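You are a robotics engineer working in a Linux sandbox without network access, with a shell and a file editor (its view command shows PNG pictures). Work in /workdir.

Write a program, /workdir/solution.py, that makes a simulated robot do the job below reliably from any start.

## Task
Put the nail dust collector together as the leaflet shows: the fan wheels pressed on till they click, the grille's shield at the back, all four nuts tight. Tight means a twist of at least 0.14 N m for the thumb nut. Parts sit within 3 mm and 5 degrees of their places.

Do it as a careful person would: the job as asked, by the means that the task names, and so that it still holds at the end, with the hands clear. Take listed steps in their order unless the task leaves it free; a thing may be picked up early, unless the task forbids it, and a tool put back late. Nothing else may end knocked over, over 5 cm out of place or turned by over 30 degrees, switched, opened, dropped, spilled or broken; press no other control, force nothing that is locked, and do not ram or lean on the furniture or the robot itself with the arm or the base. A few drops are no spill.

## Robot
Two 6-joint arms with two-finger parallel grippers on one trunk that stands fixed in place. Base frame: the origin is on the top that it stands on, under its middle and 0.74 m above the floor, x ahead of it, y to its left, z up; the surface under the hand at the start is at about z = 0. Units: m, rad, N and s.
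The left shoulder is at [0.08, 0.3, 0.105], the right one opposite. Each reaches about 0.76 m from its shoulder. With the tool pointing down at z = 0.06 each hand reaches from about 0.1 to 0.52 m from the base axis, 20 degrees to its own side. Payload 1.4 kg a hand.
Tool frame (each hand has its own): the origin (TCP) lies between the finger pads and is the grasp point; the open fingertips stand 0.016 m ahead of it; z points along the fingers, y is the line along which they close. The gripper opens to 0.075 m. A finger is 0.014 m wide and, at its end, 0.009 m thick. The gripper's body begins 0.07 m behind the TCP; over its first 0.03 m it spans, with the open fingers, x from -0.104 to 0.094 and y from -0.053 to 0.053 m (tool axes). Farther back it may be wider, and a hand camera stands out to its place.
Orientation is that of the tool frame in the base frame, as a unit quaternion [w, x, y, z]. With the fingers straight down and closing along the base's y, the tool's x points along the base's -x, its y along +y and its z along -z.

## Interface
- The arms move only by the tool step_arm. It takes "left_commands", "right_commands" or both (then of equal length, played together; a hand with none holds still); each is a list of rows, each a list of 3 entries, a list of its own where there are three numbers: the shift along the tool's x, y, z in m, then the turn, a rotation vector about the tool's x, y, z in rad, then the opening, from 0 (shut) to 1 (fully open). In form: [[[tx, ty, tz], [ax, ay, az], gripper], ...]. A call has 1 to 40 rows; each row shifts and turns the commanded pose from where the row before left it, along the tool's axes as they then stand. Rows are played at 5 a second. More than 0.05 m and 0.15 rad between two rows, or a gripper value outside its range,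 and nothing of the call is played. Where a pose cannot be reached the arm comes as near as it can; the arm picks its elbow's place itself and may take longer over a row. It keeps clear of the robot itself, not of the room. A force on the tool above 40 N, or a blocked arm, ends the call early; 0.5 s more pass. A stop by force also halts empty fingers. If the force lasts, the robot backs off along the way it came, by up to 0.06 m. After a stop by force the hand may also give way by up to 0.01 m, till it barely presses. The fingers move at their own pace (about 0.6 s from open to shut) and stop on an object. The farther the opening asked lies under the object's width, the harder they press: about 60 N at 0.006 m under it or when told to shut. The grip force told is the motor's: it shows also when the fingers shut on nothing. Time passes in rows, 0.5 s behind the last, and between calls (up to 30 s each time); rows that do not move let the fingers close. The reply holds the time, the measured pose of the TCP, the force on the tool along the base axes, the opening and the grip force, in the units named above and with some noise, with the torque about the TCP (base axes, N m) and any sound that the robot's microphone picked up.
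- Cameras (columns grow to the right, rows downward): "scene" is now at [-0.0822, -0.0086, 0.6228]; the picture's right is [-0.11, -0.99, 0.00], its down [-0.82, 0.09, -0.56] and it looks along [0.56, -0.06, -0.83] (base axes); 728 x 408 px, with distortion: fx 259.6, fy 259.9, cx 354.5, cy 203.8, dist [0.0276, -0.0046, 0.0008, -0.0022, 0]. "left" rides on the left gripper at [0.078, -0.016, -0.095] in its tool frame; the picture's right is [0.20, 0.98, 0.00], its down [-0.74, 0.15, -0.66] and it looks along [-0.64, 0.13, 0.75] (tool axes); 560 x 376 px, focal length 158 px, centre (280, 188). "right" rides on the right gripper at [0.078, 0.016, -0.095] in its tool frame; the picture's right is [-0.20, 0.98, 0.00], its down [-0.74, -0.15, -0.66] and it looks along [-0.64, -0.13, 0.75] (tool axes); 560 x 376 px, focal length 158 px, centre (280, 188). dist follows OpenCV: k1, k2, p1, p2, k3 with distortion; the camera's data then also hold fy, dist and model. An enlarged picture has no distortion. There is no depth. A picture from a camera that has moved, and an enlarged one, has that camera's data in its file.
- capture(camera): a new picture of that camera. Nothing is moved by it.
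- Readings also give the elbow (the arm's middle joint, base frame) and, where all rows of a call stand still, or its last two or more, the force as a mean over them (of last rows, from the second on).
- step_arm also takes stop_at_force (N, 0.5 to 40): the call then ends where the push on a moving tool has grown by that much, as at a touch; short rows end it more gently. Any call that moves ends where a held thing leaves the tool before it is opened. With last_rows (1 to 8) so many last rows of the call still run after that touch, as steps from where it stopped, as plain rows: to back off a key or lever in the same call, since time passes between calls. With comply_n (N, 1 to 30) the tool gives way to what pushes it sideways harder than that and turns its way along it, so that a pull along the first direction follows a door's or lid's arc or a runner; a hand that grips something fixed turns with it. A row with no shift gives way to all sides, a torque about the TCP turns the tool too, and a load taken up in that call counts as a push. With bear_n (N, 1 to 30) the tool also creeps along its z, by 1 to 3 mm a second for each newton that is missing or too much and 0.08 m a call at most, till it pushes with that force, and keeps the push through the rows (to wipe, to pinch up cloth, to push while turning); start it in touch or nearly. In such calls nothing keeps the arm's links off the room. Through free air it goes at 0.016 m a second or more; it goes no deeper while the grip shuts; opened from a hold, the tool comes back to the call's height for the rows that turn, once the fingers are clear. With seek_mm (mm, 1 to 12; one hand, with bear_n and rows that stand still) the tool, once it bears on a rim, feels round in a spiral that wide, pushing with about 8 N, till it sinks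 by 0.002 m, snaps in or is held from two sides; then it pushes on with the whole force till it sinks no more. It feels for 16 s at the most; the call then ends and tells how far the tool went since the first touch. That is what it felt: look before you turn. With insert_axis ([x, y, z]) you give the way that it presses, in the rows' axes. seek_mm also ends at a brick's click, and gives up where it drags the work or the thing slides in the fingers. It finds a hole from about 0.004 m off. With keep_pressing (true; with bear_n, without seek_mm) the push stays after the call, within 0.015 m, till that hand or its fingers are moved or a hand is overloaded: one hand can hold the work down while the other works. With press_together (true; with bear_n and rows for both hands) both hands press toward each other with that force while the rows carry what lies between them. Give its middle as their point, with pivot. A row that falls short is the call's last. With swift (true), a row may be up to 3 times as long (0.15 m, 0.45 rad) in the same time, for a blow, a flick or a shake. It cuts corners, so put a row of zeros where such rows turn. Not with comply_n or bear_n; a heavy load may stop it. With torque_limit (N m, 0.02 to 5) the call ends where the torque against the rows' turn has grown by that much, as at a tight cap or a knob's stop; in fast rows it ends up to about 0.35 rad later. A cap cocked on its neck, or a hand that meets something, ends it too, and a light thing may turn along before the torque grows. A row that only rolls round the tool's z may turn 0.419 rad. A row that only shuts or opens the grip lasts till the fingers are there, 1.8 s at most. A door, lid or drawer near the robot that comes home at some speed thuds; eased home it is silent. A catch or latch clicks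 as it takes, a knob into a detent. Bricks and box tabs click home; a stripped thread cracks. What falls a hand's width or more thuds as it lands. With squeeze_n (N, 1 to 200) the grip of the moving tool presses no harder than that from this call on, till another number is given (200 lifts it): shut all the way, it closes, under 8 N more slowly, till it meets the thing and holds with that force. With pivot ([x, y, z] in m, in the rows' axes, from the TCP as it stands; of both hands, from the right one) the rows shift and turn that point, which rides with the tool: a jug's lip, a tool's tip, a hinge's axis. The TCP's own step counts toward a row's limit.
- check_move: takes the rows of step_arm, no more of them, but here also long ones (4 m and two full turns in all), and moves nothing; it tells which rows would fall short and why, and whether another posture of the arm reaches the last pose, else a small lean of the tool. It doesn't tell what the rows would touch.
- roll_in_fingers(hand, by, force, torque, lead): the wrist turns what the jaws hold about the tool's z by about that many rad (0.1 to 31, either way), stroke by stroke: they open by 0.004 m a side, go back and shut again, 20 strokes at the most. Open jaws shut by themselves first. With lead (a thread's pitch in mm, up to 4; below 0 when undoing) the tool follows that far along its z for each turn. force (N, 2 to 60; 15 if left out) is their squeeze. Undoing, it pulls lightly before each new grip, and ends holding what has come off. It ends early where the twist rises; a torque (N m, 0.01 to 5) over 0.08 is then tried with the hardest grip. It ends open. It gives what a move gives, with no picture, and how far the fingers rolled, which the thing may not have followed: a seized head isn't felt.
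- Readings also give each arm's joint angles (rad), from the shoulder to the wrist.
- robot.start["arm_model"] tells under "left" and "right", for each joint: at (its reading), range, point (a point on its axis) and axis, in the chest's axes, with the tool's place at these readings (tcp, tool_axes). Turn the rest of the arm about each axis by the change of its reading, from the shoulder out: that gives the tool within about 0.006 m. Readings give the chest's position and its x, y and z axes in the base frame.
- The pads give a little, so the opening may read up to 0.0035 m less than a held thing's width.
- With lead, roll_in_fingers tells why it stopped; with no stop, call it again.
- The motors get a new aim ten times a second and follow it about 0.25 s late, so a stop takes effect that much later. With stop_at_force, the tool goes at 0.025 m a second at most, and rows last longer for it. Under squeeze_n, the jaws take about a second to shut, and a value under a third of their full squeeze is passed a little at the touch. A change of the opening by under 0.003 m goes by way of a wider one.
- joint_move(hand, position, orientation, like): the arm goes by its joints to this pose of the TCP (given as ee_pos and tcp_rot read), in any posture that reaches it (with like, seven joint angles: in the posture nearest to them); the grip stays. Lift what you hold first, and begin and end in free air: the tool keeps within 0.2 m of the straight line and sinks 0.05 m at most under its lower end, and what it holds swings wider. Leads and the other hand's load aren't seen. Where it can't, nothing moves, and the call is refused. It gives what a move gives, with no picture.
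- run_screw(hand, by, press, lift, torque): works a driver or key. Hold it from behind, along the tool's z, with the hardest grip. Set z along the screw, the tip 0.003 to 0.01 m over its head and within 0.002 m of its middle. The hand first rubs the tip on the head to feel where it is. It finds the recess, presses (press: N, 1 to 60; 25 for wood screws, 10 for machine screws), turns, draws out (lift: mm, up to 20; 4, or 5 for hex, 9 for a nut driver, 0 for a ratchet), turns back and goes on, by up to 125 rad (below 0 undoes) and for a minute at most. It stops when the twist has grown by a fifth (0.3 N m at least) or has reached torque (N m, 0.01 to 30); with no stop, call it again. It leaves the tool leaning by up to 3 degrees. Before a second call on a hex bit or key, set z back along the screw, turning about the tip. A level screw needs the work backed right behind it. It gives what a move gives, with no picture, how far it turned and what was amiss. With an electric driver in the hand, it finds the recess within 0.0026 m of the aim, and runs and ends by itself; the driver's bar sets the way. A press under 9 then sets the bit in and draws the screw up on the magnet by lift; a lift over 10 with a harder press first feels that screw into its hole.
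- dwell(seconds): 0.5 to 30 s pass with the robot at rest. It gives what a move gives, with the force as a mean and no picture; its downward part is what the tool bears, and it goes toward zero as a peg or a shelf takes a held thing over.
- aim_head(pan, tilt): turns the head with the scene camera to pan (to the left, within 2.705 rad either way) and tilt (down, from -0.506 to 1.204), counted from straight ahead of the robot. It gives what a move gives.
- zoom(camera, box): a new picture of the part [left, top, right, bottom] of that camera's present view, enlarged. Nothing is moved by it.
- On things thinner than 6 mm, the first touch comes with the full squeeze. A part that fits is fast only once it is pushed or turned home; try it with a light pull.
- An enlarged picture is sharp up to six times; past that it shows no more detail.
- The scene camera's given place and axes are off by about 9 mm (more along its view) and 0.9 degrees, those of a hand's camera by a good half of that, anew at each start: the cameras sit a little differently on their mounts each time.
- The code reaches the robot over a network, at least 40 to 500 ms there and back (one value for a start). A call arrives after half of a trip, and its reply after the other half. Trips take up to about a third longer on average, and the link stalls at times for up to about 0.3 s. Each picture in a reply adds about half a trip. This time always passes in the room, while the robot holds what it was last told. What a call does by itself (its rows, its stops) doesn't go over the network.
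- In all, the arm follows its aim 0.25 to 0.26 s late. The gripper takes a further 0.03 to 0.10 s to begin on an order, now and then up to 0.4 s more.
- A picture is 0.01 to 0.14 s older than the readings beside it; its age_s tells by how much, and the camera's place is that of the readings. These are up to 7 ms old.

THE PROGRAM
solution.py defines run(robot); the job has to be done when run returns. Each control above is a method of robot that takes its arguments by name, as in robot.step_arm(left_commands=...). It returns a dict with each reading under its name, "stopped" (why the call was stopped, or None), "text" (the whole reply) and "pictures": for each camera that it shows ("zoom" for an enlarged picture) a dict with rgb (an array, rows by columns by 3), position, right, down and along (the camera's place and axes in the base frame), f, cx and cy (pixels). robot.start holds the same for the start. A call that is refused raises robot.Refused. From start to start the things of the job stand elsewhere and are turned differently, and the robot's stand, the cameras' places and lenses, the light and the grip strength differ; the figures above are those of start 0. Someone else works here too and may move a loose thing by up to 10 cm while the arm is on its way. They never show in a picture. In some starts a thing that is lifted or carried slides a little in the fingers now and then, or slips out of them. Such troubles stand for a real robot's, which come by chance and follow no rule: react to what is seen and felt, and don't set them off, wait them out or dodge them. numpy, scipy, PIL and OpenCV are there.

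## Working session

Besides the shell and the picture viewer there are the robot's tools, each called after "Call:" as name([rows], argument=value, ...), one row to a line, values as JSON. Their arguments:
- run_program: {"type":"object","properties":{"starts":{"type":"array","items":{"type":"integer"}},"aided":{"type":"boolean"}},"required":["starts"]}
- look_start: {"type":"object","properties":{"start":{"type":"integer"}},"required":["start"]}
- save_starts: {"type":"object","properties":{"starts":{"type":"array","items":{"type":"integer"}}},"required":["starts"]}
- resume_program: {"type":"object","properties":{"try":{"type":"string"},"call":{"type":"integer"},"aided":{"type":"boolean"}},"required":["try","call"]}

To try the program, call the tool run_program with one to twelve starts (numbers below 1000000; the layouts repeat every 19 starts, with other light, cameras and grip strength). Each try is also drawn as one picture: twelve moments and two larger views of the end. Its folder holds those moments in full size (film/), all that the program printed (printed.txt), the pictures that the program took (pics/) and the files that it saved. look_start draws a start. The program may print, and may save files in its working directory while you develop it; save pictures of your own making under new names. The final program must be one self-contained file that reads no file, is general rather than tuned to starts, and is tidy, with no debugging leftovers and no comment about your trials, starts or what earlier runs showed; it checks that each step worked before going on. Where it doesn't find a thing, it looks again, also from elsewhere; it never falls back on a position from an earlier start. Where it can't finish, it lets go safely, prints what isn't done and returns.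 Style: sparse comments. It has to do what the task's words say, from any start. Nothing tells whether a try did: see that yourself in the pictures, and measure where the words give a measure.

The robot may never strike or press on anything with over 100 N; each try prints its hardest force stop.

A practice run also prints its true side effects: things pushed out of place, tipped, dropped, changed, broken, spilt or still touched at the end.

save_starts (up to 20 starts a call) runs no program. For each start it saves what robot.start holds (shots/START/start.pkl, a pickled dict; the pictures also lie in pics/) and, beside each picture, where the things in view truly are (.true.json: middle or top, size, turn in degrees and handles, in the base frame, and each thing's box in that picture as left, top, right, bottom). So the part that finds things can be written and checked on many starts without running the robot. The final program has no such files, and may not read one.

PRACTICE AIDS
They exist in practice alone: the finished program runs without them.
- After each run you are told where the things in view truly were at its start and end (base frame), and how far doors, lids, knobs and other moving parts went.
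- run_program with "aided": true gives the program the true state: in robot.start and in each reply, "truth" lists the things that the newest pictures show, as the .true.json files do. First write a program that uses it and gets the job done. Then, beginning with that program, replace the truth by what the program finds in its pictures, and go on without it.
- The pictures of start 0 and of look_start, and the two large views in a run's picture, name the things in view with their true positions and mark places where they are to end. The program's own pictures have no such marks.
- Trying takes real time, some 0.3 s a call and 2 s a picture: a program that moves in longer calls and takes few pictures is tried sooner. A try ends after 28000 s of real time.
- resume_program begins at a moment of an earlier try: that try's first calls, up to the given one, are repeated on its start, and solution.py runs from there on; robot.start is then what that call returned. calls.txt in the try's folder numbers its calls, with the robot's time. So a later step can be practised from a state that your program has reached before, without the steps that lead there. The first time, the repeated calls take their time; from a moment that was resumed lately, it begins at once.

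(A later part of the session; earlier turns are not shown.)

```bash
cd /workdir; cat src/s9_job*
```

```text
# ---------------------------------------------------------------- the job

PARK = np.array([0, -.35, .85, .3, 1.57, 0])
ORDER = [(kind, i) for kind in ('motor', 'wheel', 'guard', 'filter', 'grille', 'nut', 'rest')
         for i in range(len(SEATS[kind][0]))]


class Eyes:
    """What the robot knows of the table, and the moves that it makes to find out."""

    def __init__(self, robot):
        self.robot, self.arm = robot, Arm(robot)
        self.calibration = Calibration(self.arm)
        self.case = Thing('case', np.eye(4))
        self.things, self.seated, self.ghosts, self.refused = [], {}, [], []
        self.fixed, self.table, self.eye = robot_relief(self.arm), None, None
        self.held, self.hold, self.grip, self.source = None, None, None, None
        self.ready, self.troubles, self.random = False, 0, np.random.default_rng(0)

    def others(self, *skip):
        return [t for t in self.things if t is not self.held and t not in skip]

    def loose(self, kind=None):
        return [t for t in self.others(self.case) if t.seat is None and kind in (None, t.kind)]

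    def missing(self, kind):
        return len(SEATS[kind][0]) - sum(t.kind == kind for t in self.things)

    def set_case(self, T):
        self.case.T = levelled(T)
        for thing in self.seated.values():
            thing.T = self.case.T @ thing.seat

    def body(self):
        """The case, in one piece with its grille once that is on."""
        return Thing('closed', self.case.T) if ('grille', 0) in self.seated else self.case

    def hand(self):
        points = hand_points(max(self.arm.gap, self.arm.opening))
        return points if self.held is None else np.vstack([points, move(inv(self.grip), self.held.shape.sole)])

    def travel(self, goal):
        """Goes to a posture, or as near above it as is safe for a fast move."""
        arm = self.arm
        for _ in range(2):
            path = plan_travel(arm.target, goal, self.hand(), self.others(), self.fixed, arm.allows_path)
            if path is None:
                raise Trouble('no way leads there')
            # The first joint has some play, so it always arrives from the same side.
            path[-2:, 0] = path[-1, 0] + RUN_UP[0]
            stopped = arm.follow(list(path)) or arm.play([arm.aim - BASE * RUN_UP * k for k in (.5, 1)])
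            if stopped:
                raise Trouble(f'the arm was stopped: {stopped}')
            if not arm.fell_short():
                return
        raise Trouble('the arm does not get there')

    def occluders(self, view, thing):
        within = [self.case] + [t for t in self.seated.values() if t.kind not in ('nut', 'rest')]
        near = [(t.shape, t.T) for t in self.others(*within if thing.kind == 'closed' else [thing])
                if apart(t.T, view.T) < .35 or apart(t.T, thing.T) < .2]
        if self.held is not None and thing is not self.held:
            near.append((self.held.shape, self.arm.tool @ inv(self.grip)))
        return [(shape, inv(view.T) @ T) for shape, T in near]

    def measure(self, thing, view, T=None, across=.008, depth=.0035, lean=.009, turn=.04, rounds=2):
        """A thing's pose in a hand camera picture, and how well it matches."""
        T = thing.T if T is None else T
        seen = inv(view.T) @ T
        spread = [across, across, depth, lean, lean, .001 if thing.shape.round else turn]
        span = np.clip(2 * across * view.f / max(seen[2, 3], .05), 5, 70)
        seen, quality, _ = locate(view, thing.shape, seen, spread, span, self.occluders(view, thing), rounds=rounds)
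        note('measure', thing.kind, round(quality, 2), untwist(inv(T) @ view.T @ seen) / MMDEG, pic=(view, thing.shape, seen))
        return view.T @ seen, quality

    def hide(self, view, things):
        for thing in things:
            for points in hulls(thing.shape, thing.T):
                X = move(inv(view.T), points)
                if X[:, 2].min() > .01:
                    view.cover(X)

    def overview(self):
        """The scene camera's whole picture, and a sharper one of the table put together from enlargements."""
        robot = self.robot
        if self.eye is None:
            self.arm.follow([PARK])
            robot.aim_head(pan=-.45, tilt=.95)
        else:
            self.travel(PARK)
        whole = robot.capture(camera='scene')['pictures']['scene']
        size = np.tile(whole['rgb'].shape[1::-1], 2)
        boxes = [np.array([x - .34, y - .19, x + .34, y + .19]) * whole['f'] + [whole['cx'], whole['cy']] * 2
                 for y in (-.36, 0, .36) for x in (-.32, .32)]
        view = mosaic([robot.zoom(camera='scene', box=np.clip(b, 0, size).tolist())['pictures']['zoom'] for b in boxes])
        view.T = view.T if self.eye is None else self.eye
        cover_robot(view, self.arm.q)
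        return View(whole), view

    def survey(self, anchored=False):
        """Finds all loose parts with the scene camera; anchored, it trusts the case to be where it is known."""
        first, known, lenience = self.eye is None, self.loose(), .1 * max(self.troubles - 1, 0)
        whole, view = self.overview()
        self.things = [self.case, *self.seated.values()]
        T, quality = (None, 0) if first else self.measure(self.body(), view, depth=.005, lean=.01)
        if quality < GOOD and any(t.doubtful and t.astray for t in known):
            T, anchored = self.case.T, False
        elif quality < GOOD:
            anchored = False
            slack = 6 if first or self.case.doubtful else 1
            found = find(view, self.body().kind, TABLE_MIDDLE, .45, slack=slack, lenience=lenience)
            if not found:
                self.things += known
                raise Trouble('the case is not in sight')
            T = found[0][1]
        if first or anchored:
            view.T = self.eye = (self.case.T if anchored else levelled(T)) @ inv(T) @ view.T
        if not anchored:
            self.set_case(T)
        if first:
            views, correction = [View(self.robot.start['pictures']['scene']), whole], inv(whole.T) @ view.T
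            for other in views:
                other.T = other.T @ correction
            self.leaflet_seen = inv(view.T) @ find_leaflet(views, self.case.T[:2, 3])
        self.leaflet = Thing('leaflet', levelled(view.T @ self.leaflet_seen))
        self.fixed = np.maximum(Relief([self.leaflet], None, .006).map, robot_relief(self.arm))
        self.hide(view, [self.leaflet, *self.things, *self.ghosts * (self.troubles % 2 == 0)])
        for kind in ('grille', 'rest', 'filter', 'guard', 'wheel', 'motor', 'nut'):
            if self.missing(kind) > 0:
                found = find(view, kind, TABLE_MIDDLE, TABLE_RADIUS, self.missing(kind), lenience=lenience)
                self.things += [Thing(kind, levelled(T)) for _, T in found]
                self.hide(view, self.loose(kind))
                note('survey', kind, [(round(m, 2), *(T[:2, 3] / MM).round().tolist()) for m, T in found])
        for thing in self.loose():
            fell = thing.kind in TUMBLERS and any(t.doubtful and t.kind == thing.kind for t in known)
            thing.doubtful = fell and all(t.doubtful or apart(t.T, thing.T) > .012 for t in known)
        # A part that is hidden now is looked for first where it was last seen.
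        for thing in sorted(known, key=lambda t: t.doubtful):
            clear = all(apart(thing.T, t.T) > t.shape.half.min() + .01 for t in self.things
                        if t is not self.case or not t.doubtful)
            if self.missing(thing.kind) > 0 and (clear or thing.doubtful):
                self.things.append(thing)
        if first or anchored and not self.seated:
            self.table = find_table(view, self.things)

    def calibrate(self, count):
        """Looks at the case from several sides to learn the arm's errors and the case's place."""
        arm, calibration, case = self.arm, self.calibration, self.case
        calibration.new_stand(case.T)
        relief, hand, random = Relief(self.others(), self.fixed, .03), hand_points(OPEN), np.random.default_rng(0)
        target, facing, postures = move(case.T, [0, .01, .04]), rot([0, 0, bearing_of(case.T)]), []
        samples = random.uniform([-.7, -1.1, -1.7, -.35, -.55, .18], [.7, 0, 1.7, .35, -.35, .27], (4000, 6))
        for side, lean, roll, u, v, far in samples:
            R = facing @ rot([side, lean, 0]) @ DOWN @ rot([0, 0, roll])
            ray = CAMERA[:3, :3] @ unit([u, v, 1])
            q = ik(pose(target - R @ (ray * far + CAMERA[:3, 3]), R), -.06) if R[2] @ ray < -.65 else None
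            if q is not None and len(postures) < 60 and relief.clearance(arm_points(q, hand)[0]) > .04:
                postures.append(q)
        failures = 0
        while count:
            if failures > 3 or not postures:
                raise Trouble('the case cannot be measured')
            q = postures.pop(int(np.argmax([calibration.gain(q) - .15 * np.abs(q - arm.q).sum() for q in postures])))
            self.travel(q + RUN_UP)
            arm.follow([q], .01)
            view = arm.look()
            found = calibration.add(view, self.occluders(view, case))
            note('calibrate', calibration.x[:6] / DEG, calibration.x[6:9] / MM, STAND / MM)
            count, failures = count - found, failures + (not found)
        self.set_case(calibration.stands[-1])

    def look_at(self, target, distance, unlike=None):
        def cost(lookout):
            shift = np.inf if unlike is None else np.linalg.norm((fk(lookout[1]) @ CAMERA - unlike)[:3, 3])
            return lookout[0] + .1 * np.abs(lookout[1] - self.arm.q).sum() + 30 * max(.11 - shift, 0)
        found = lookouts(target, Relief(self.others(), self.fixed, .015), distance, self.troubles)
        if not found:
            raise Trouble('no posture gives a view')
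        self.travel(min(found, key=cost)[1])

    def examine(self, thing):
        """Looks from two sides at a part that may have fallen; returns whether it is there."""
        kind, sights = thing.kind, []
        for _ in range(2):
            self.look_at(thing.middle, .15 + thing.shape.half.max(), sights[0][0].T if sights else None)
            view = self.arm.look(thing.corners(), .04)
            self.hide(view, [t for t in self.others(thing) if t.kind == kind])
            sights.append((view, self.occluders(view, thing)))
        near = pose(thing.middle - thing.shape.top / 2 * UP)
        seats = [self.case.T @ pose(np.array(seat) * MM) for seat in SEATS[kind][0]]
        T, quality = find_fallen(sights, kind, near, Relief(self.others(thing)), seats)
        for view, _ in sights: note('examine', kind, round(quality, 2), near[:3, 3] / MM, T[:3, 3] / MM, round(lean_of(T) / DEG), pic=(view, FALLEN[kind], inv(view.T) @ T))
        if quality < .45:
            return False
        thing.doubtful = lean_of(T) > (20 if kind in TUMBLERS else 8) * DEG or T[2, 3] > .01
        thing.shape, thing.T = (FALLEN[kind], T) if thing.doubtful else (SHAPES[kind], levelled(T))
        return True

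    def confirm(self, thing):
        """Measures a loose part from here; where it has been moved, it is looked for round about."""
        close = self.arm.look(thing.corners(), .02)
        # A case that has slipped may rest on another part.
        spread = dict(depth=.008, lean=.05) if thing is self.case and thing.doubtful else {}
        T, quality = self.measure(thing, close, **spread)
        if thing.astray:
            thing.T = T if quality > .3 else thing.T
            return thing.T
        if thing.kind == 'grille' and quality < .75:
            # From afar, its shield may seem to be on the other side.
            T, quality = max((T, quality), self.measure(thing, close, thing.T @ flat(0, 0, np.pi)), key=lambda m: m[1])
        if quality < GOOD:
            view = self.arm.look()
            self.hide(view, self.others(thing))
            found = find(view, thing.kind, thing.T[:2, 3], .13)
            note('refind', thing.kind, [(round(m, 2), *(T[:2, 3] / MM).round().tolist()) for m, T in found], pic=(view, thing.shape, inv(view.T) @ (found[0][1] if found else thing.T)))
            if not found and thing is not self.case:
                self.things.remove(thing)
                self.ghosts.append(thing)
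            if not found:
                raise Trouble(f'the {thing.kind} is not where it was')
            T = found[0][1]
        if thing is self.case:
            T = levelled(T @ pose(.05 * UP), T[2, 3])
        thing.T = levelled(T)
        return T

    def hiding_places(self):
        """First where the scene camera cannot see, then everywhere else."""
        middle = self.case.T[:2, 3]
        rest = [polar(r, b) for r, b in ((.2, 1.6), (.36, 1.2), (.3, .5), (.3, -.4), (.5, 0), (.6, -.35))]
        return [polar(.12, -.3), middle + unit(middle - self.eye[:2, 3]) * .15, *rest, middle]

    def search(self, kind, places):
        """Looks round with the hand camera for a part that stands, then for one that has fallen."""
        suspects, ground = [], Relief(self.others())
        for place in places:
            try:
                self.look_at(np.r_[place, .01], .26)
            except Trouble:
                continue
            view = self.arm.look()
            cover_robot(view, self.arm.q)
            self.hide(view, [self.leaflet, *[t for t in self.others() if t.kind == kind]])
            suspects += [(score, resting(SHAPES[kind], T, view.T[:3, 3], ground))
                         for score, T in spot(view, kind, place, .17, 2, floor=.03)]
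            self.hide(view, self.others())
            found = find(view, kind, place, .17, count=self.missing(kind))
            note('search', kind, place / MM, [(round(m, 2), *(T[:2, 3] / MM).round().tolist()) for m, T in found], [(round(m, 2), *(T[:3, 3] / MM).round().tolist()) for m, T in suspects[-2:]], pic=(view, SHAPES[kind], inv(view.T) @ (found[0][1] if found else flat(*place))))
            self.things += [Thing(kind, levelled(T)) for _, T in found]
            if found:
                return True
        suspects = [T for _, T in sorted(suspects, key=lambda s: -s[0]) if inside(self.table, [T[:2, 3]])]
        for _ in range(3):
            if suspects:
                thing = Thing(kind, suspects[0])
                suspects = [T for T in suspects if apart(T, thing.T) > .035]
                with suppress(Trouble):
                    if self.examine(thing):
                        self.things.append(thing)
                        return True
        return False


class Hands(Eyes):
    """Picking up, putting down and dragging."""

    def room(self, thing, gap, margins=(.004, .008, .012)):
        return Room(self.others(thing), self.fixed, min(width_of(thing.kind) + gap, OPEN), margins)

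    def holds(self, thing, place=None):
        """The holds that suit both the part where it lies and the place, the best first."""
        kind, room = thing.kind, self.room(thing, thing.leeway)
        if thing.astray:
            holds = fallen_holds(thing, self.room(thing, thing.leeway, (.002, .005, .008)))
        elif place is None:
            holds = ranked_holds(kind, thing.T, room)
        else:
            holds = ranked_holds(kind, thing.T, room, [-18] if kind == 'motor' else [-16, -8, 0, 8])
            room = self.seat_room(thing)
            holds = [(cost + best_turn(kind, place, G, room)[0], G) for cost, G in holds[:24]]
        holds = [(cost, G) for cost, G in holds
                 if cost < np.inf and all(np.abs(thing.T @ G - T).max() > .05 for T in self.refused)]
        # After a setback, another hold gets its chance.
        holds.sort(key=lambda o: o[0] + self.troubles * self.random.random())
        if not near_robot(thing.T):
            return holds
        holds = self.allowed(thing, holds)
        if not holds and place is None and thing.shape.round and not thing.astray:
            return self.allowed(thing, ranked_holds(kind, thing.T, room, range(-40, 41, 4), (-16, -8, 8, 16)))
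        return holds

    def allowed(self, thing, holds):
        """Close to the robot, the controller has the last word."""
        return list(islice((o for o in holds[:60] if self.arm.allows(ik(thing.T @ o[1]), width_of(thing.kind) + .022)), 4))

    def pick(self, thing, G):
        """Returns False if the part was not where the hold was planned for."""
        arm, kind, planned = self.arm, thing.kind, thing.T
        arm.opening = min(width_of(kind) + thing.leeway, OPEN)
        self.travel(above(ik(planned @ G), .045))
        T = self.confirm(thing)
        self.source = thing.T
        if not thing.astray:
            if thing.shape.round:
                T = on_level(T, (arm.tool @ arm.mount)[:3, 3], levelled(planned, T[2, 3] / 2 - MM if kind == 'nut' else T[2, 3]))
            T = levelled(T, np.clip(T[2, 3], -.007, .007))
        if apart(T, planned) > .008 or angle_between(T, planned) > .12:
            return False
        return self.take(thing, T, G)

    def take(self, thing, T, G):
        arm, kind = self.arm, thing.kind
        q = ik(T @ G, .02)
        if q is None:
            return False
        # The fingertips find their place above the part; the shoulder lowers them, helped only where it would stray.
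        depth = .025 if lean_of(T) > .3 else (HOLDS[kind][2] - HOLDS[kind][1][1] + 7) * MM
        hover = q - dip(q, depth)
        stray = (inv(fk(q)) @ fk(hover))[1, 3]
        hover = shifted(hover, fk(q)[:3, 1] * (np.clip(stray, -.006, .006) - stray))
        descent = q - hover + 2 * FRICTION * np.sign(RUN_UP) * ((q - hover) * np.sign(RUN_UP) > .004)
        arm.follow([hover + RUN_UP], .015)
        miss = arm.settle(hover, tolerance=1.2 * MM)
        if miss > .005:
            self.refused.append(T @ G)
            return False
        thing.doubtful = True
        arm.play(np.linspace(arm.aim, arm.aim + descent, 2 + int(depth / .005))[1:])
        note('at grasp', kind, round(miss / MM, 1), untwist(inv(fk(q)) @ arm.tool) / MMDEG, arm.lag / DEG)
        if np.linalg.norm((arm.tool - fk(q))[:3, 3]) > .0085:
            raise Trouble(f'the fingers do not get round the {kind}')
        arm.grip(0)
        offset = untwist(inv(T @ G) @ arm.tool) * [1, 0, 1, 0, 1, 0]
        note('grip', round(arm.gap / MM, 1), arm.reply['right_grip_force'], offset / MMDEG)
        self.held, self.hold, self.grip = thing, G, G @ twist(offset)
        if not self.holding() or arm.gap > width_of(kind) + .004:
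            self.held = None
            raise Trouble(f'the fingers missed the {kind}')
        return True

    def holding(self):
        return self.held is not None and self.arm.gap > max(width_of(self.held.kind) - .005, .0008)

    def check_held(self):
        if not self.holding():
            raise Slipped(f'the {self.held.kind} slipped out')

    def release(self, extra=.016, height=.035):
        thing, arm = self.held, self.arm
        thing.doubtful = thing.astray
        thing.T = levelled(arm.tool @ inv(self.grip)) if thing.seat is None else self.case.T @ thing.seat
        arm.play([(arm.aim + arm.reading) / 2, arm.reading - arm.lag])
        arm.grip(min(width_of(thing.kind) + extra, OPEN))
        self.held = None
        arm.shift(UP * height)

    def height(self, place):
        return move(inv(place), (self.arm.tool @ inv(self.grip))[:3, 3])[2]

    def put(self, T):
        arm = self.arm
        q = ik(T @ self.grip, .03)
        if q is None:
            raise Trouble(f'the {self.held.kind} cannot be set down there')
        arm.shift(UP * .03)
        self.check_held()
        self.travel(above(q, .025))
        self.check_held()
        arm.follow([above(q, .012), q, above(q, -.006)], .008)
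        note('put', untwist(inv(T) @ arm.tool @ inv(self.grip)) / MMDEG)
        if self.height(T) > .016:
            raise Trouble(f'the {self.held.kind} does not come down')
        self.release()

    def stow(self, thing, keep_off=(), *coming):
        """Takes a part to a clear place within easy reach."""
        def set_down(G):
            return righted(thing.kind, G) if thing.astray else G
        for _ in range(4):
            if not thing.astray:
                self.bring_near(thing)
            places = free_places(thing, self.others(thing), self.fixed, self.table, keep_off)
            room = Room([*self.others(thing), *coming], self.fixed, min(width_of(thing.kind) + .022, OPEN))
            options = []
            for cost, G in self.holds(thing)[:6]:
                for extra, place in places[:150:3]:
                    turns = turns_of(thing.kind, 45) if thing.shape.round else [np.eye(4)]
                    options += [(cost + extra + room.cost(tool) + 30 * max(.21 - reach_of(tool), 0), G, T)
                                for T in place @ turns for tool in [T @ set_down(G)]]
                    if min(o[0] for o in options) < cost + extra:
                        break
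            for cost, G, place in sorted(options, key=lambda o: o[0])[:30]:
                if cost < np.inf and self.arm.allows(ik(place @ set_down(G)), width_of(thing.kind) + .016):
                    break
            else:
                raise Trouble(f'there is no room for the {thing.kind}')
            note('stow', thing.kind, round(cost, 1), thing.T[:2, 3] / MM, place[:2, 3] / MM)
            if self.pick(thing, G):
                self.source, self.grip = place if thing.astray else thing.T, set_down(self.grip)
                return self.put(place)
        raise Trouble(f'the {thing.kind} does not stay in place')

    def retrieve(self):
        """Finds the parts that may have fallen, and stands them on the table again."""
        for _ in range(8):
            thing = next((t for t in self.loose() if t.doubtful), None)
            if thing is None:
                return
            if not self.examine(thing):
                self.things.remove(thing)
                self.search(thing.kind, [thing.middle[:2]])
            elif thing.astray:
                self.stow(thing)
        raise Trouble('a fallen part cannot be stood up')

    def bring_near(self, thing):
        """Drags a part that cannot be gripped well where it lies, after clearing its way if need be."""
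        for _ in range(7):
            holds = self.holds(thing)
            now = holds[0][0] if holds else np.inf
            if now < 4.5 or holds and thing.shape.round:
                return
            cost, step = plan_drag(thing, self.others(thing), self.fixed, self.table)
            options = [(cost, None, step)]
            if cost > 5:
                for other in self.loose():
                    if other is not thing and reach_of(other.T) < reach_of(thing.T) and apart(other.T, thing.T) < .4:
                        cost, step = plan_drag(thing, self.others(thing, other), self.fixed, self.table)
                        holds = self.holds(other)
                        options.append((cost + 2 + (min(holds[0][0], 4) if holds else 4) / 2, other, step))
            cost, other, step = min(options, key=lambda o: o[0])
            note('bring', thing.kind, round(now, 1), [(round(c, 1), o and o.kind) for c, o, _ in options], step)
            if now < cost + 1:
                return
            if step is None:
                break
            if other is None:
                self.drag(thing, step)
            else:
                lane = np.vstack([footprint(thing.shape, T, .02) for T in (thing.T, pose(step) @ thing.T)])
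                self.stow(other, [cv2.convexHull(lane)[:, 0]])
        raise Trouble(f'the {thing.kind} is out of reach')

    def drag(self, thing, step):
        arm, planned = self.arm, thing.T
        room = Room(self.others(thing), self.fixed, 0)
        for step in (step, step / 2, step / 4):
            T = plan_press(thing, step, room)
            if T is not None and (not near_robot(thing.T) or arm.allows(ik(T), 0)):
                break
        else:
            raise Trouble(f'the {thing.kind} is out of reach')
        arm.opening = 0
        self.travel(above(ik(T), .035))
        seen = self.confirm(thing)
        q = ik(levelled(seen, seen[2, 3]) @ inv(planned) @ T, .03)
        if q is None or apart(seen, planned) > .012:
            return
        arm.follow([above(q, .012), q], .008)
        if apart(arm.tool, fk(q)) > .018:
            raise Trouble('the arm does not get there')
        arm.play([arm.aim + lead(q, -7 * UP) * k for k in (.3, .6, 1, 1)])
        start = arm.tool[:3, 3]
        note('pressed', (start - fk(q)[:3, 3]) / MM)
        path, count = [], int(np.linalg.norm(step) / .01) + 1
        for _ in range(count):
            q = shifted(q, step / count)
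            path.append(q + lead(q, 3 * unit(step) - 7 * UP))
        arm.follow(path, .008)
        moved = (arm.tool[:3, 3] - start) * [1, 1, 0]
        note('dragged', step / MM, moved / MM)
        arm.play([(arm.aim + arm.reading) / 2, arm.reading])
        arm.shift(UP * .05, .015)
        thing.T = pose(moved) @ thing.T
        self.confirm(thing)

    def hemmed_in(self, place):
        """The small parts that could hardly be gripped with the case at a place."""
        def ease(thing, *more):
            room = Room([*self.others(thing, self.case), *more], self.fixed, width_of(thing.kind) + .022)
            return min([cost for cost, _ in ranked_holds(thing.kind, thing.T, room)], default=np.inf)
        return [t for t in self.loose() if t.shape.round and apart(t.T, place) < .26
                and ease(t, Thing('case', place)) > max(5, ease(t) + .5)]

    def move_case(self):
        """Sets the case where the hand can come straight down on every stud."""
        case = self.case
        for _ in range(12):
            if not case.doubtful and max(reach_of(case.T @ pose([x * MM, y * MM, 0])) for x, y in STUDS) < .38:
                return
            holds = self.holds(case)
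            pinned = [t for t in self.loose() if case.doubtful and overlap(footprint(case.shape, case.T), footprint(t.shape, t.T))]
            for _, place, clash in case_places(case, self.loose(), pinned, self.fixed, self.table):
                room = Room(self.others(case, *clash), self.fixed, .03)
                options = [(cost + room.cost(place @ G), G) for cost, G in holds]
                cost, G = min(options, key=lambda o: o[0], default=(np.inf, None))
                if cost < np.inf:
                    break
            else:
                raise Trouble('there is no room for the case')
            clash = clash or [t for t in self.hemmed_in(place) if t not in pinned]
            note('case place', round(reach_of(place), 2), round(bearing_of(place) / DEG), round(yaw_of(place) / DEG), [t.kind for t in clash], round(cost, 1))
            if clash:
                for thing in sorted(clash, key=lambda t: -t.shape.half[0]):
                    self.stow(thing, [footprint(case.shape, place, .035)], Thing('case', place))
                self.survey()
            elif self.pick(case, G):
                self.carry_case(place)
                self.calibrate(3)
                self.survey(anchored=True)
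        raise Trouble('the case could not be brought near')

    def carry_case(self, place):
        arm, weight = self.arm, 9 * UP
        start, goal = arm.q, ik(place @ self.grip, .03)
        path = plan_travel(above(start, .02), above(goal, .02), self.hand(), self.others(), self.fixed, arm.allows_path, .022)
        if path is None:
            self.release()
            raise Trouble('no way leads there')
        arm.play([arm.aim + lead(start, weight) * k for k in (.3, .6, 1)])
        arm.follow([q + lead(q, weight) for q in (start, *path)], .012)
        note('carried', untwist(inv(place) @ arm.tool @ inv(self.grip)) / MMDEG, arm.gap / MM)
        self.check_held()
        arm.follow([q + lead(q, weight * k) for q, k in ((above(goal, .02), 1), (above(goal, -.003), 1), (goal, 0))], .006)
        self.release()
        self.set_case(self.case.T)
```

```bash
cd /workdir; cat src/t1_fit.py
```

```text
THREAD, PITCH, TIGHT = 5 * MM, .8 * MM, .2
TRIALS = [(0, 0), (0, 0), (1.5, 0), (0, 1.5), (-1.5, 0), (0, -1.5), (2, 2), (-2, -2), (2, -2), (-2, 2)]


class Job(Hands):
    def fetch(self, kind, seat):
        for _ in range(8):
            self.retrieve()
            if not self.loose(kind):
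                self.survey()
            if not self.loose(kind):
                if not self.search(kind, self.hiding_places()):
                    raise Trouble(f'no {kind} is in sight')
                continue
            thing = min(self.loose(kind), key=lambda t: abs(reach_of(t.T) - .25))
            self.bring_near(thing)
            holds = self.holds(thing, self.case.T @ seat)
            note('fetch', kind, thing.T[:2, 3] / MM, [round(c, 1) for c, _ in holds[:3]])
            if not holds:
                self.stow(thing)
                continue
            G = holds[0][1]
            if kind in ('grille', 'rest'):
                self.preview(best_turn(kind, self.case.T @ seat, G, self.seat_room(thing))[1] @ G)
            if self.pick(thing, G):
                return thing
        raise Trouble(f'the {kind} could not be picked up')

    def sight_held(self, loosely):
        """Measures how the part sits in the fingers, in which it may have slid."""
        arm, thing = self.arm, self.held
        self.check_held()
        small = thing.kind == 'nut'
        view = arm.look(thing.corners(arm.tool @ inv(self.grip)), .015 if small else .008)
        camera, others = inv(arm.mount), self.occluders(view, thing)
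        expected = camera @ inv(self.grip)
        best = 0, expected
        for slack, tilt in [(.4, 0), (1, 0), (5, 0), (3, 15), (3, -15)][loosely:3 if small else 5]:
            spread = np.array([1.5 * MM, .6 * MM, 1.5 * MM, .7 * DEG, 2 * DEG, .5 * DEG]) * [slack, 1, slack, 1, slack, 1]
            spread = np.sqrt(adjoint(self.grip) ** 2 @ spread ** 2)
            if thing.shape.round:
                spread[5] = .001
            swing = pose(.011 * UP, rot([0, tilt * DEG, 0])) @ pose(-.011 * UP)
            seen, quality, _ = locate(view, thing.shape, camera @ swing @ inv(self.grip), spread,
                                      2 * slack * MM * view.f / .125, others)
            note('held', slack, round(quality, 2), untwist(inv(self.grip) @ inv(seen) @ camera) / MMDEG, pic=(view, thing.shape, seen))
            if quality > best[0] + .03:
                best = quality, seen
            if best[0] > .35 and small or best[0] > GOOD and angle_between(expected, best[1]) < 3 * DEG:
                break
        quality, seen = best
        steady = not loosely and np.linalg.norm((seen - expected)[:3, 3]) < .002
        if quality < (.25 if steady else .35):
            self.put_back()
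        self.grip = inv(on_level(seen, np.zeros(3), expected) if small else seen) @ camera
        return view

    def put_back(self):
        thing = self.held
        self.put(self.source)
        thing.doubtful = True
        raise Trouble(f'the {thing.kind} did not go in')

    def sight_case(self, across=.003):
        view = self.arm.look(self.case.corners(), .005)
        held = self.held and self.held.kind
        for across in (across, .012):
            T, quality = self.measure(self.body(), view, across=across, turn=across * 4)
            if quality > GOOD and held != 'grille':
                self.set_case(T)
                return self.seen @ levelled(inv(self.seen) @ T) if held == 'rest' else T
            if quality > GOOD and apart(T, self.seen) < .009:
                return self.seen
        raise Trouble('the case is not where it was')

    def preview(self, tool):
        """A large part will hide its seat, so the empty hand measures it from the same posture beforehand."""
        q = above(ik(tool), .02)
        self.travel(q)
        self.arm.settle(q, tolerance=2 * MM)
        self.sight_case()
        self.seen = self.sight_case(.0015)

    def posture(self, place, height):
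        q = ik(place @ pose(height * UP) @ self.grip, .03)
        if q is None:
            self.put_back()
        return q

    def hover(self, place, rim):
        """Hangs the held part just over a place; returns the shoulder's turn that lowers it to the rim."""
        arm = self.arm
        q = self.posture(place, rim)
        lift = dip(q, .005)
        heights = np.arange(self.height(place) - rim, .015, -.01)
        if len(heights):
            arm.follow([above(q, h) - arm.lag + RUN_UP / 2 for h in heights], .012)
        miss = arm.settle(q - lift, move(inv(self.grip), self.held.shape.sole[::7]), .5 * MM, 6)
        note('settled', round(miss / MM, 2))
        return lift

    def align(self, seat, rim, bias):
        """Hovers and measures until the part hangs true; returns the seat's place and the turn down to the rim."""
        sole = self.held.shape.sole
        place = self.sight_case() @ seat
        for attempt in range(5):
            lift = self.hover(place @ bias, rim)
            self.sight_held(False)
            place = self.sight_case(.0015) @ seat
            off = move(inv(place @ bias) @ fk(self.arm.q + lift) @ inv(self.grip), sole) - sole
            if self.held.shape.round:
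                off = off.mean(0, keepdims=True)
            note('hover', untwist(inv(place) @ fk(self.arm.q + lift) @ inv(self.grip)) / MMDEG)
            if np.abs(off[:, :2]).max() < (.6 + .2 * attempt) * MM:
                break
        return place, lift

    def lower(self, place, lift, bottom, stir=True):
        """Lowers the held part as far as it goes; returns its height over the place at the first halt and at the end."""
        arm = self.arm
        wanted = self.height(place) - .012
        arm.play([arm.aim + lift * k for k in (.4, .8, 1.2, 1.6, 2, 2.4)])
        note('dipped', untwist(inv(place) @ arm.tool @ inv(self.grip)) / MMDEG, arm.reply['right_wrist_force'], arm.heard)
        touch = self.height(place)
        if stir and touch > max(wanted + .004, bottom + .002):
            self.stir()
            note('stirred', untwist(inv(place) @ arm.tool @ inv(self.grip)) / MMDEG, arm.reply['right_wrist_force'])
        while self.height(place) - wanted < .004 and wanted > bottom - .002:
            wanted = max(wanted - .005, bottom - .003)
            arm.follow([self.posture(place, wanted) - arm.lag], .003)
            note('lowered', untwist(inv(place) @ arm.tool @ inv(self.grip)) / MMDEG, arm.reply['right_wrist_force'], arm.heard)
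        return touch, self.height(place)

    def stir(self):
        """Presses lightly and circles, so that a part which has caught an edge slides in."""
        arm = self.arm
        start, q = arm.aim, arm.q
        circle = [lead(q, [3 * np.cos(a), 3 * np.sin(a), -3]) * min(a / 2, 1) for a in np.arange(1, 19) * np.pi / 4]
        arm.play([start + step for step in circle] + [start] * 2)

    def slot_in(self, seat, rim, slack):
        grip, home = self.grip, (rim + slack) / 2
        # The rest's pegs are short, so a touch beside them shows how deep it has to go.
        for x, y in [(0, 0), (6, 0), *TRIALS[1:8]] if self.held.kind == 'rest' else TRIALS[:6]:
            bias = flat(x * MM, y * MM)
            place, lift = self.align(seat, rim, bias)
            if angle_between(grip, self.grip) > 7 * DEG:
                return False
            _, height = self.lower(place @ bias, lift, slack, stir=x < 6)
            if x == 6:
                home = height - 4 * MM
            elif height < home:
                return True
            self.arm.follow([self.arm.q, above(self.arm.q, .012)], .008)

    def slip_on(self, seat, rim, slack):
        """A nut slips some way onto its stud before the thread begins."""
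        arm, place = self.arm, self.sight_case() @ seat
        view = self.sight_held(False)
        stud, contrast = find_stud(view, place)
        note('stud', round(contrast, 2), (inv(place) @ stud)[:2, 3] / MM, pic=(view, Shape((0, 0, 4.6, 11)), inv(view.T) @ stud))
        place = stud if contrast > .12 else place
        for x, y in TRIALS:
            bias = flat(x * MM, y * MM)
            touch, height = self.lower(place @ bias, self.hover(place @ bias, rim), slack)
            nut = arm.tool @ inv(self.grip)
            if height < max(slack + 2 * MM, touch - 4 * MM) and apart(nut, place) < .004:
                self.held.stud = place @ bias
                return True
            # It rests on the stud's tip, which tells its depth in the picture.
            nut = on_level(nut, (arm.tool @ arm.mount)[:3, 3], raised(nut, np.clip(rim - touch, -.004, .004)))
            self.grip = inv(nut) @ arm.tool
            arm.follow([arm.q, above(arm.q, .01)], .008)
            self.check_held()

    def turn_seat(self, seat):
        """The seat, turned as suits the hand best."""
        kind, room = self.held.kind, self.seat_room(self.held)
        cost, place = best_turn(kind, self.case.T @ seat, self.grip, room, 3)
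        if cost == np.inf and angle_between(self.hold, self.grip) < 4 * DEG:
            cost, place = best_turn(kind, self.case.T @ seat, self.hold, room, 3)
        note('turn', round(cost, 1))
        if cost == np.inf:
            self.put_back()
        return inv(self.case.T) @ place

    def insert(self, seat, index):
        arm, thing, kind = self.arm, self.held, self.held.kind
        rim, slack = np.array(SEATS[kind][1:]) * MM
        clear = max(.088 - seat[2, 3], rim + (.022 if kind == 'nut' else .015))
        arm.shift(UP * .03)
        self.sight_held(True)
        for _ in range(3):
            grip, seat = self.grip, self.turn_seat(seat)
            q = above(self.posture(self.case.T @ seat, 0), clear)
            self.travel(q)
            arm.settle(q, tolerance=2 * MM)
            if kind != 'nut':
                self.sight_held(True)
            if angle_between(grip, self.grip) < 3 * DEG:
                break
        arm.heard = ''
        try:
            if not (self.slip_on if kind == 'nut' else self.slot_in)(seat, rim, slack):
                self.put_back()
        except Slipped:
            # From just above its place it may well have fallen in.
            if apart(arm.tool @ inv(self.grip), self.case.T @ seat) > .015:
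                raise
        thing.seat = seat
        self.seated[kind, index] = thing
        self.release(.014 if kind == 'nut' else .006, clear)
        thing.fast = 'snap' in arm.heard if kind == 'wheel' else kind != 'nut'
        if kind != 'nut':
            self.inspect(thing)

    def inspect(self, thing):
        """A part that does not lie flat in its place is taken out again."""
        kind, askew = thing.kind, []
        for _ in range(2):
            case = self.seen if kind == 'grille' else self.sight_case()
            T, quality = self.measure(thing, self.arm.look(thing.corners(), .008), case @ thing.seat, .002, .004, .04, .02)
            off = inv(case @ thing.seat) @ T
            note('seated', kind, round(quality, 2), untwist(off) / MMDEG)
            if quality > GOOD and off[2, 3] < (7.5 if kind == 'rest' else 4.6) * MM and lean_of(off) < 4.5 * DEG:
                return
            askew.append(off[2, 3])
            self.arm.shift(UP * .015)
        self.take_out(thing, np.mean(askew))

    def unseat(self, thing):
        self.seated = {step: t for step, t in self.seated.items() if t is not thing}
        thing.seat, thing.fast, thing.doubtful = None, False, True

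    def take_out(self, thing, height):
        thing.T = raised(self.case.T @ thing.seat, np.clip(height, 0, .012))
        self.unseat(thing)
        self.arm.opening = width_of(thing.kind) + .012
        self.travel(above(ik(thing.T @ self.grip, .1), .06))
        if not self.take(thing, thing.T, self.grip):
            raise Trouble(f'the {thing.kind} lies askew in the case')
        self.arm.shift(UP * .025, .005)
        self.put_back()

    def press(self, wheel):
        """Presses on the hub with the shut fingertips; returns whether it clicked."""
        arm = self.arm
        G = pose((wheel.shape.top + TIP) * UP, DOWN)
        q = ik(best_turn('wheel', wheel.T, G, self.room(wheel, -width_of('wheel')), 5)[1] @ G)
        arm.opening, arm.heard = 0, ''
        self.travel(above(q, .035))
        lift = dip(q, .007)
        arm.follow([q - lift + RUN_UP], .015)
        arm.settle(q - lift, [[0, 0, TIP]], MM)
        hover = arm.aim
        arm.play([hover + lift * k for k in (.4, .8, 1.2)])
        for force in (4, 10, 16, 22):
            stopped = arm.play([hover + lift * 1.2 + lead(q, -force * UP)] * 2)
            note('click', force, arm.heard)
            if stopped or 'snap' in arm.heard:
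                break
        arm.follow([q - lift, above(q, .045)], .01)
        return 'snap' in arm.heard

    def click(self, wheel):
        for _ in range(2):
            if self.press(wheel):
                return
            self.sight_case()
        self.take_out(wheel, .004)

    def seat_room(self, thing):
        if thing.kind == 'rest':
            return Room([], self.fixed, OPEN)
        return self.room(thing, .006, np.arange(4) * .002 + .004 * (thing.kind != 'motor'))

    def free_turns(self, nut):
        """The longest run of holds that take the upright hand clockwise round a nut."""
        room, runs = self.room(nut, .018), [[]]
        for angle in np.arange(0, -4 * np.pi, -.125):
            G = hold('nut', angle, 0) @ pose(-.002 * UP)
            q = ik(nut.T @ G)
            if q is None or abs(q[5]) > 1.8 or room.cost(nut.T @ G) == np.inf:
                runs.append([])
            else:
                runs[-1].append(G)
        return max(runs, key=len)

    def stroke(self, path, **options):
        """Turns the gripped nut, with each joint's aim leading by its friction."""
        aims = path - [self.arm.error(q) for q in path] + FRICTION * np.tanh(np.gradient(path, axis=0) / .002)
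        return 'torque' in (self.arm.play(aims[1:], **options) or '')

    def wring(self):
        """The last, slow turn with the hardest grip; a second stop confirms the first."""
        arm = self.arm
        for _ in range(2):
            T = arm.tool
            centre = pose(move(T, [0, 0, .01]))
            path = [ik(centre @ flat(0, 0, -angle) @ inv(centre) @ T, .1) for angle in np.arange(1, 40) * .018]
            stopped = arm.play([q - arm.error(q) for q in path if q is not None], torque_limit=TIGHT)
            note('wring', stopped and stopped[:20], untwist(inv(T) @ arm.tool) / MMDEG)
            if 'torque' not in (stopped or ''):
                return False
        return True

    def tighten(self, nut):
        """Runs a nut down its stud stroke by stroke, and wrings it tight."""
        arm, holds = self.arm, self.free_turns(nut)
        if len(holds) < 8:
            raise Trouble('there is no room to turn the nut')
        arm.opening, snug, misses = .038, False, 0
        start = ik(raised(nut.T, THREAD) @ holds[0], .1)
        self.travel(above(start, .03))
        arm.settle(above(start, .02), tolerance=2 * MM)
        base = self.sight_case(.002) @ nut.seat
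        if nut.stud is not None and apart(nut.stud, base) < .005:
            base[:2, 3] = nut.stud[:2, 3]
        nut.stud = None
        for count in range(int(75 / (.125 * len(holds))) + 8):
            left = max(THREAD - PITCH * nut.turned / 2 / np.pi, 0)
            place = levelled(base, base[2, 3] + left - MM)
            path = np.array([ik(place @ G, .1) for G in holds])
            arm.settle(path[0], tolerance=(2 if count else 1.5) * MM)
            arm.play([arm.reading])
            arm.grip(0, 200 if snug else 25)
            missed = abs(arm.gap - width_of('nut')) > .004
            if missed:
                misses += 1
            elif not snug:
                options = dict(torque_limit=.1) if left < MM else {}
                snug = self.stroke(path + [lead(q, -2 * UP * (nut.turned < 6)) for q in path], **options)
            elif self.wring():
                note('tight', round(nut.turned, 1))
                arm.grip(.038)
                arm.shift(UP * .04)
                return
            else:
                snug = False
            reached = int(np.argmin(np.abs(path[:, 5] - arm.q[5])))
            nut.turned += .125 * reached
            astray = apart(place @ holds[reached], arm.tool) > .0035
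            note('stroke', round(nut.turned, 1), snug, round(arm.gap / MM, 1), untwist(inv(place @ holds[reached]) @ arm.tool) / MMDEG)
            arm.grip(.038)
            if misses > 2:
                arm.shift(UP * .02)
                base = self.sight_case() @ nut.seat
                if find_stud(arm.look(nut.corners(base), .015), base)[1] > .12:
                    self.unseat(nut)
                raise Trouble('the fingers miss the nut')
            back = path[reached::-2] + RUN_UP * np.linspace(0, .5, reached // 2 + 1)[:, None]
            arm.play([q - arm.error(q) for q in back], swift=True)
            if count % 5 == 4:
                arm.resync()
            if missed or astray:
                arm.settle(path[0], tolerance=2 * MM)
                base = self.sight_case(.002) @ nut.seat
        raise Trouble('the nut does not get tight')

    def step(self, kind, index):
        if (kind, index) not in self.seated:
            seat = pose(np.array(SEATS[kind][0][index]) * MM)
            self.fetch(kind, seat)
            self.insert(seat, index)
        thing = self.seated[kind, index]
        if not thing.fast:
            (self.click if kind == 'wheel' else self.tighten)(thing)
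            thing.fast = True

    def prepare(self):
        self.survey()
        if not self.case.doubtful:
            self.calibrate(3 if self.calibration.sights else 5)
            self.survey(anchored=True)
        self.retrieve()
        self.move_case()
        self.ready = True

    def let_go(self):
        """Sets down what the hand holds and lifts it clear."""
        arm = self.arm
        with suppress(Trouble):
            if self.holding():
                self.put(self.source)
        if self.holding():
            arm.shift(-UP * .25, stop_at_force=8)
            self.release()
        elif self.held is not None:
            # What has slipped out lies on whatever is under the hand.
            T = arm.tool @ inv(self.grip)
            self.held.T = levelled(T, min(Relief(self.others()).at(move(T, self.held.shape.sole)).max(), .068))
        self.held = None
        arm.grip(min(arm.gap + .006, OPEN))
        arm.shift(UP * .04)
        arm.resync()

    def todo(self):
        return [step for step in ORDER if step not in self.seated or not self.seated[step].fast]

    def work(self):
        while self.todo() and self.troubles < 6:
            try:
                if self.troubles:
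                    self.let_go()
                if not self.ready:
                    self.prepare()
                else:
                    if self.troubles:
                        self.survey()
                    self.step(*self.todo()[0])
                self.troubles, self.ghosts, self.refused = 0, [], []
                checkpoint(self)
            except Exception as trouble:
                print(f'Trying again: {trouble}')
                note('TROUBLE', _tb.format_exc() if not isinstance(trouble, Trouble) else trouble)
                self.troubles += 1
        try:
            self.let_go()
            self.travel(PARK)
        except Exception as trouble:
            print(f'The arm is not parked: {trouble}')
        print('Not done: ' + ', '.join(f'{kind} {index + 1}' for kind, index in self.todo()) if self.todo() else 'Done.')


def run(robot):
    Job(robot).work()
```

```bash
cd /workdir; cat dev/mk.py dev/final.py dev/ed.py dev/f.sh dev/dry.sh; cat dev/hook.py
```

```text
import sys,glob,base64
DEV={};extra=''
for a in sys.argv[1:]:
    k,v=a.split('=')
    if k=='state': DEV[k]=base64.b64encode(open(v,'rb').read()).decode()
    elif k=='exp': extra=open(v).read()
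    else: DEV[k]=eval(v)
s=''.join(open(f).read() for f in sorted(glob.glob('/workdir/src/[st][1-9]*.py')))
open('/workdir/solution.py','w').write(s+f'\n\nDEV = {DEV!r}\n'+open('/workdir/dev/hook.py').read()+extra)
import glob,re,ast,sys
s=''.join(open(f).read() for f in sorted(glob.glob('/workdir/src/[st][1-9]*.py')))
s=''.join(l for l in s.splitlines(True) if not re.match(r'\s*(for view, _ in sights: )?(note|checkpoint)\(',l))
s=s.replace("        miss = arm.settle(q - lift, move(","        arm.settle(q - lift, move(")
tree=ast.parse(s)
assert not re.search(r'\bnote\(|checkpoint|_tb|MMDEG|DEV\b|open\(|truth',s)
for f in ast.walk(tree):
    if isinstance(f,ast.FunctionDef):
        st={n.id for n in ast.walk(f) if isinstance(n,ast.Name) and isinstance(n.ctx,ast.Store)}|{a.arg for a in f.args.args}
        ld={n.id for n in ast.walk(f) if isinstance(n,ast.Name) and isinstance(n.ctx,ast.Load)}
        if st-ld-{'_','self','cls'}: print('unused in',f.name,st-ld-{'_','self','cls'})
names=[n.name for n in ast.walk(tree) if isinstance(n,(ast.FunctionDef,ast.ClassDef))]+[t.id for n in tree.body if isinstance(n,ast.Assign) for x in n.targets for t in ast.walk(x) if isinstance(t,ast.Name)]
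print('never used:',[n for n in names if len(re.findall(r'\b'+n+r'\b',s))<2 and not n.startswith('__')])
print('long lines:',sum(len(l)>132 for l in s.splitlines()),'of',len(s.splitlines()))
open(sys.argv[1] if len(sys.argv)>1 else '/workdir/solution.py','w').write(s)
import glob
def sub(fn,a,b,cnt=1):
    fn=glob.glob(f'/workdir/src/{fn}*.py')[0];s=open(fn).read();assert a in s,(fn,a);open(fn,'w').write(s.replace(a,b,cnt))
def between(fn,a,b,new):
    fn=glob.glob(f'/workdir/src/{fn}*.py')[0];s=open(fn).read();i=s.index(a);j=s.index(b,i+1) if b else len(s);open(fn,'w').write(s[:i]+new+s[j:])
f () 
{ 
    awk -v a=$2 -v b=$3 '$1>=a && $1<=b' /workdir/runs/$1/log.txt | grep -v -e ' survey ' -e ' calibrate ' -e ' sight ' | sed 's/np.float64//g; s/  */ /g; s/\[ /[/g' | cut -c1-${4:-120}
}
f "$@"
export OMP_NUM_THREADS=1 OPENBLAS_NUM_THREADS=1; cd /workdir
a=(); b=(); i=0; for x in "$@"; do if (( i++ % 2 )); then b+=($x); else a+=($x); fi; done
(python3 dev/dry.py ${a[@]} > /tmp/d1 2>&1 &  python3 dev/dry.py ${b[@]} > /tmp/d2 2>&1; wait); cat /tmp/d1 /tmp/d2 | sed 's/ None //'


import pickle as _pickle, time as _time, base64 as _b64, zlib as _zlib, traceback as _tb
np.set_printoptions(precision=1, suppress=True, linewidth=200)
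MMDEG = np.repeat([MM, DEG], 3)
class Logged:
    def __init__(s, robot, n=0):
        s._r = robot; s.start = robot.start; s.Refused = robot.Refused; s.n = n; s.clock = 0; s.log = []
    def __getattr__(s, name):
        f = getattr(s._r, name)
        def g(**k):
            s.n += 1
            if s.clock > DEV.get('limit', 3400): raise KeyboardInterrupt
            r = f(**k); s.clock = r.get('clock', s.clock)
            s.log.append((s.n, name, k, {a: b for a, b in r.items() if a != 'pictures'}))
            if r.get('stopped'): note('STOPPED', name, r['stopped'])
            for line in r['text'].split('\n'):
                if 'thud' in line or 'crack' in line: note('HEARD', line)
            return r
        return g
_L = None
_file = open('log.txt', 'w')
_count = [0]
def note(*a, pic=None):
    tag = ''
    if pic:
        view, shape, T = pic; im = view.rgb.copy(); _count[0] += 1
        im[(view.mask > 0) & (cv2.erode(view.mask, np.ones((3, 3))) == 0)] = (0, 255, 255)
        try:
            for p in view.visible(shape, T, (), 5)[1]: cv2.circle(im, tuple(np.rint(p * 16).astype(int)), 9, (255, 0, 0), -1, cv2.LINE_AA, 4)
        except Exception: pass
        tag = f'#{_count[0]}'; cv2.imwrite(f'o{_count[0]:03d}.jpg', im[..., ::-1], [cv2.IMWRITE_JPEG_QUALITY, 90])
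        if DEV.get('views', 1): _views.append((_count[0], _L.n, view.T, view.f, view.centre, T, _job and _job.arm.gap, _job and _job.arm.mount))
    print(f'{_L.n} {_L.clock:.0f}s', *a, tag, file=_file, flush=True)
_views = []
_job = None
def checkpoint(job):
    robot = job.robot; job.robot = job.arm.robot = None; reply = job.arm.reply; job.arm.reply = {k: v for k, v in reply.items() if k != 'pictures'}
    def plain(o, seen):
        if isinstance(o, (Eyes, Arm, Calibration, Thing)):
            if id(o) in seen: return ('@ref', seen[id(o)])
            seen[id(o)] = len(seen); k = seen[id(o)]
            return ('@obj', type(o).__name__, k, {a: plain(b, seen) for a, b in o.__dict__.items() if a != 'shape'})
        if isinstance(o, list): return [plain(x, seen) for x in o]
        if isinstance(o, dict): return {a: plain(b, seen) for a, b in o.items()}
        return o
    whole = {k: (v if k != 'rgb' else v * 0) for k, v in robot.start['pictures']['right'].items()}
    open(f'state{_L.n}.z', 'wb').write(_zlib.compress(_pickle.dumps((_L.n, plain(job, {}), whole)), 9))
    job.robot = job.arm.robot = robot
    note('CHECKPOINT', len(job.seated))
    if 13 - len(job.todo()) >= DEV.get('until', 99): raise KeyboardInterrupt
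def _restore(o, seen):
    if isinstance(o, tuple) and o and isinstance(o[0], str) and o[0] == '@ref': return seen[o[1]]
    if isinstance(o, tuple) and o and isinstance(o[0], str) and o[0] == '@obj':
        x = seen[o[2]] = object.__new__(globals()[o[1]])
        for a, b in o[3].items(): setattr(x, a, _restore(b, seen))
        if o[1] == 'Thing': x.shape = SHAPES[x.kind]; x.__dict__.setdefault('doubtful', False)
        return x
    if isinstance(o, list): return [_restore(x, seen) for x in o]
    if isinstance(o, dict): return {a: _restore(b, seen) for a, b in o.items()}
    return o
def run(robot):
    global _L, _job
    t = _time.time(); _L = Logged(robot)
    if DEV.get('state'):
        _L.n, state, whole = _pickle.loads(_zlib.decompress(_b64.b64decode(DEV['state'])))
        _L.start = dict(robot.start, pictures={'right': whole})
        _job = _restore(state, {}); _job.robot = _job.arm.robot = _L; _job.calibration.apply()
        _job.arm.heard = ''
        if not hasattr(_job, 'troubles'): _job.troubles, _job.random, _job.source = 0, np.random.default_rng(0), None
        _job.__dict__.setdefault('ghosts', []); _job.__dict__.setdefault('refused', [])
        for x in _job.things: x.__dict__.setdefault('stud', None); x.__dict__.setdefault('doubtful', False)
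        if not hasattr(_job, 'ready'):
            _job.ready = True
            for x in _job.things: x.fast = x.seat is not None; x.turned = 0.
    else:
        _job = Job(_L)
    try: (experiment if 'experiment' in globals() else Job.work)(_job)
    except KeyboardInterrupt: pass
    except Exception:
        note(_tb.format_exc()); print(_tb.format_exc()[-300:])
    finally:
        _pickle.dump((_L.log, _views), open('log.pkl', 'wb')); note('real', round(_time.time() - t), 'cpu', round(_time.process_time()))
```

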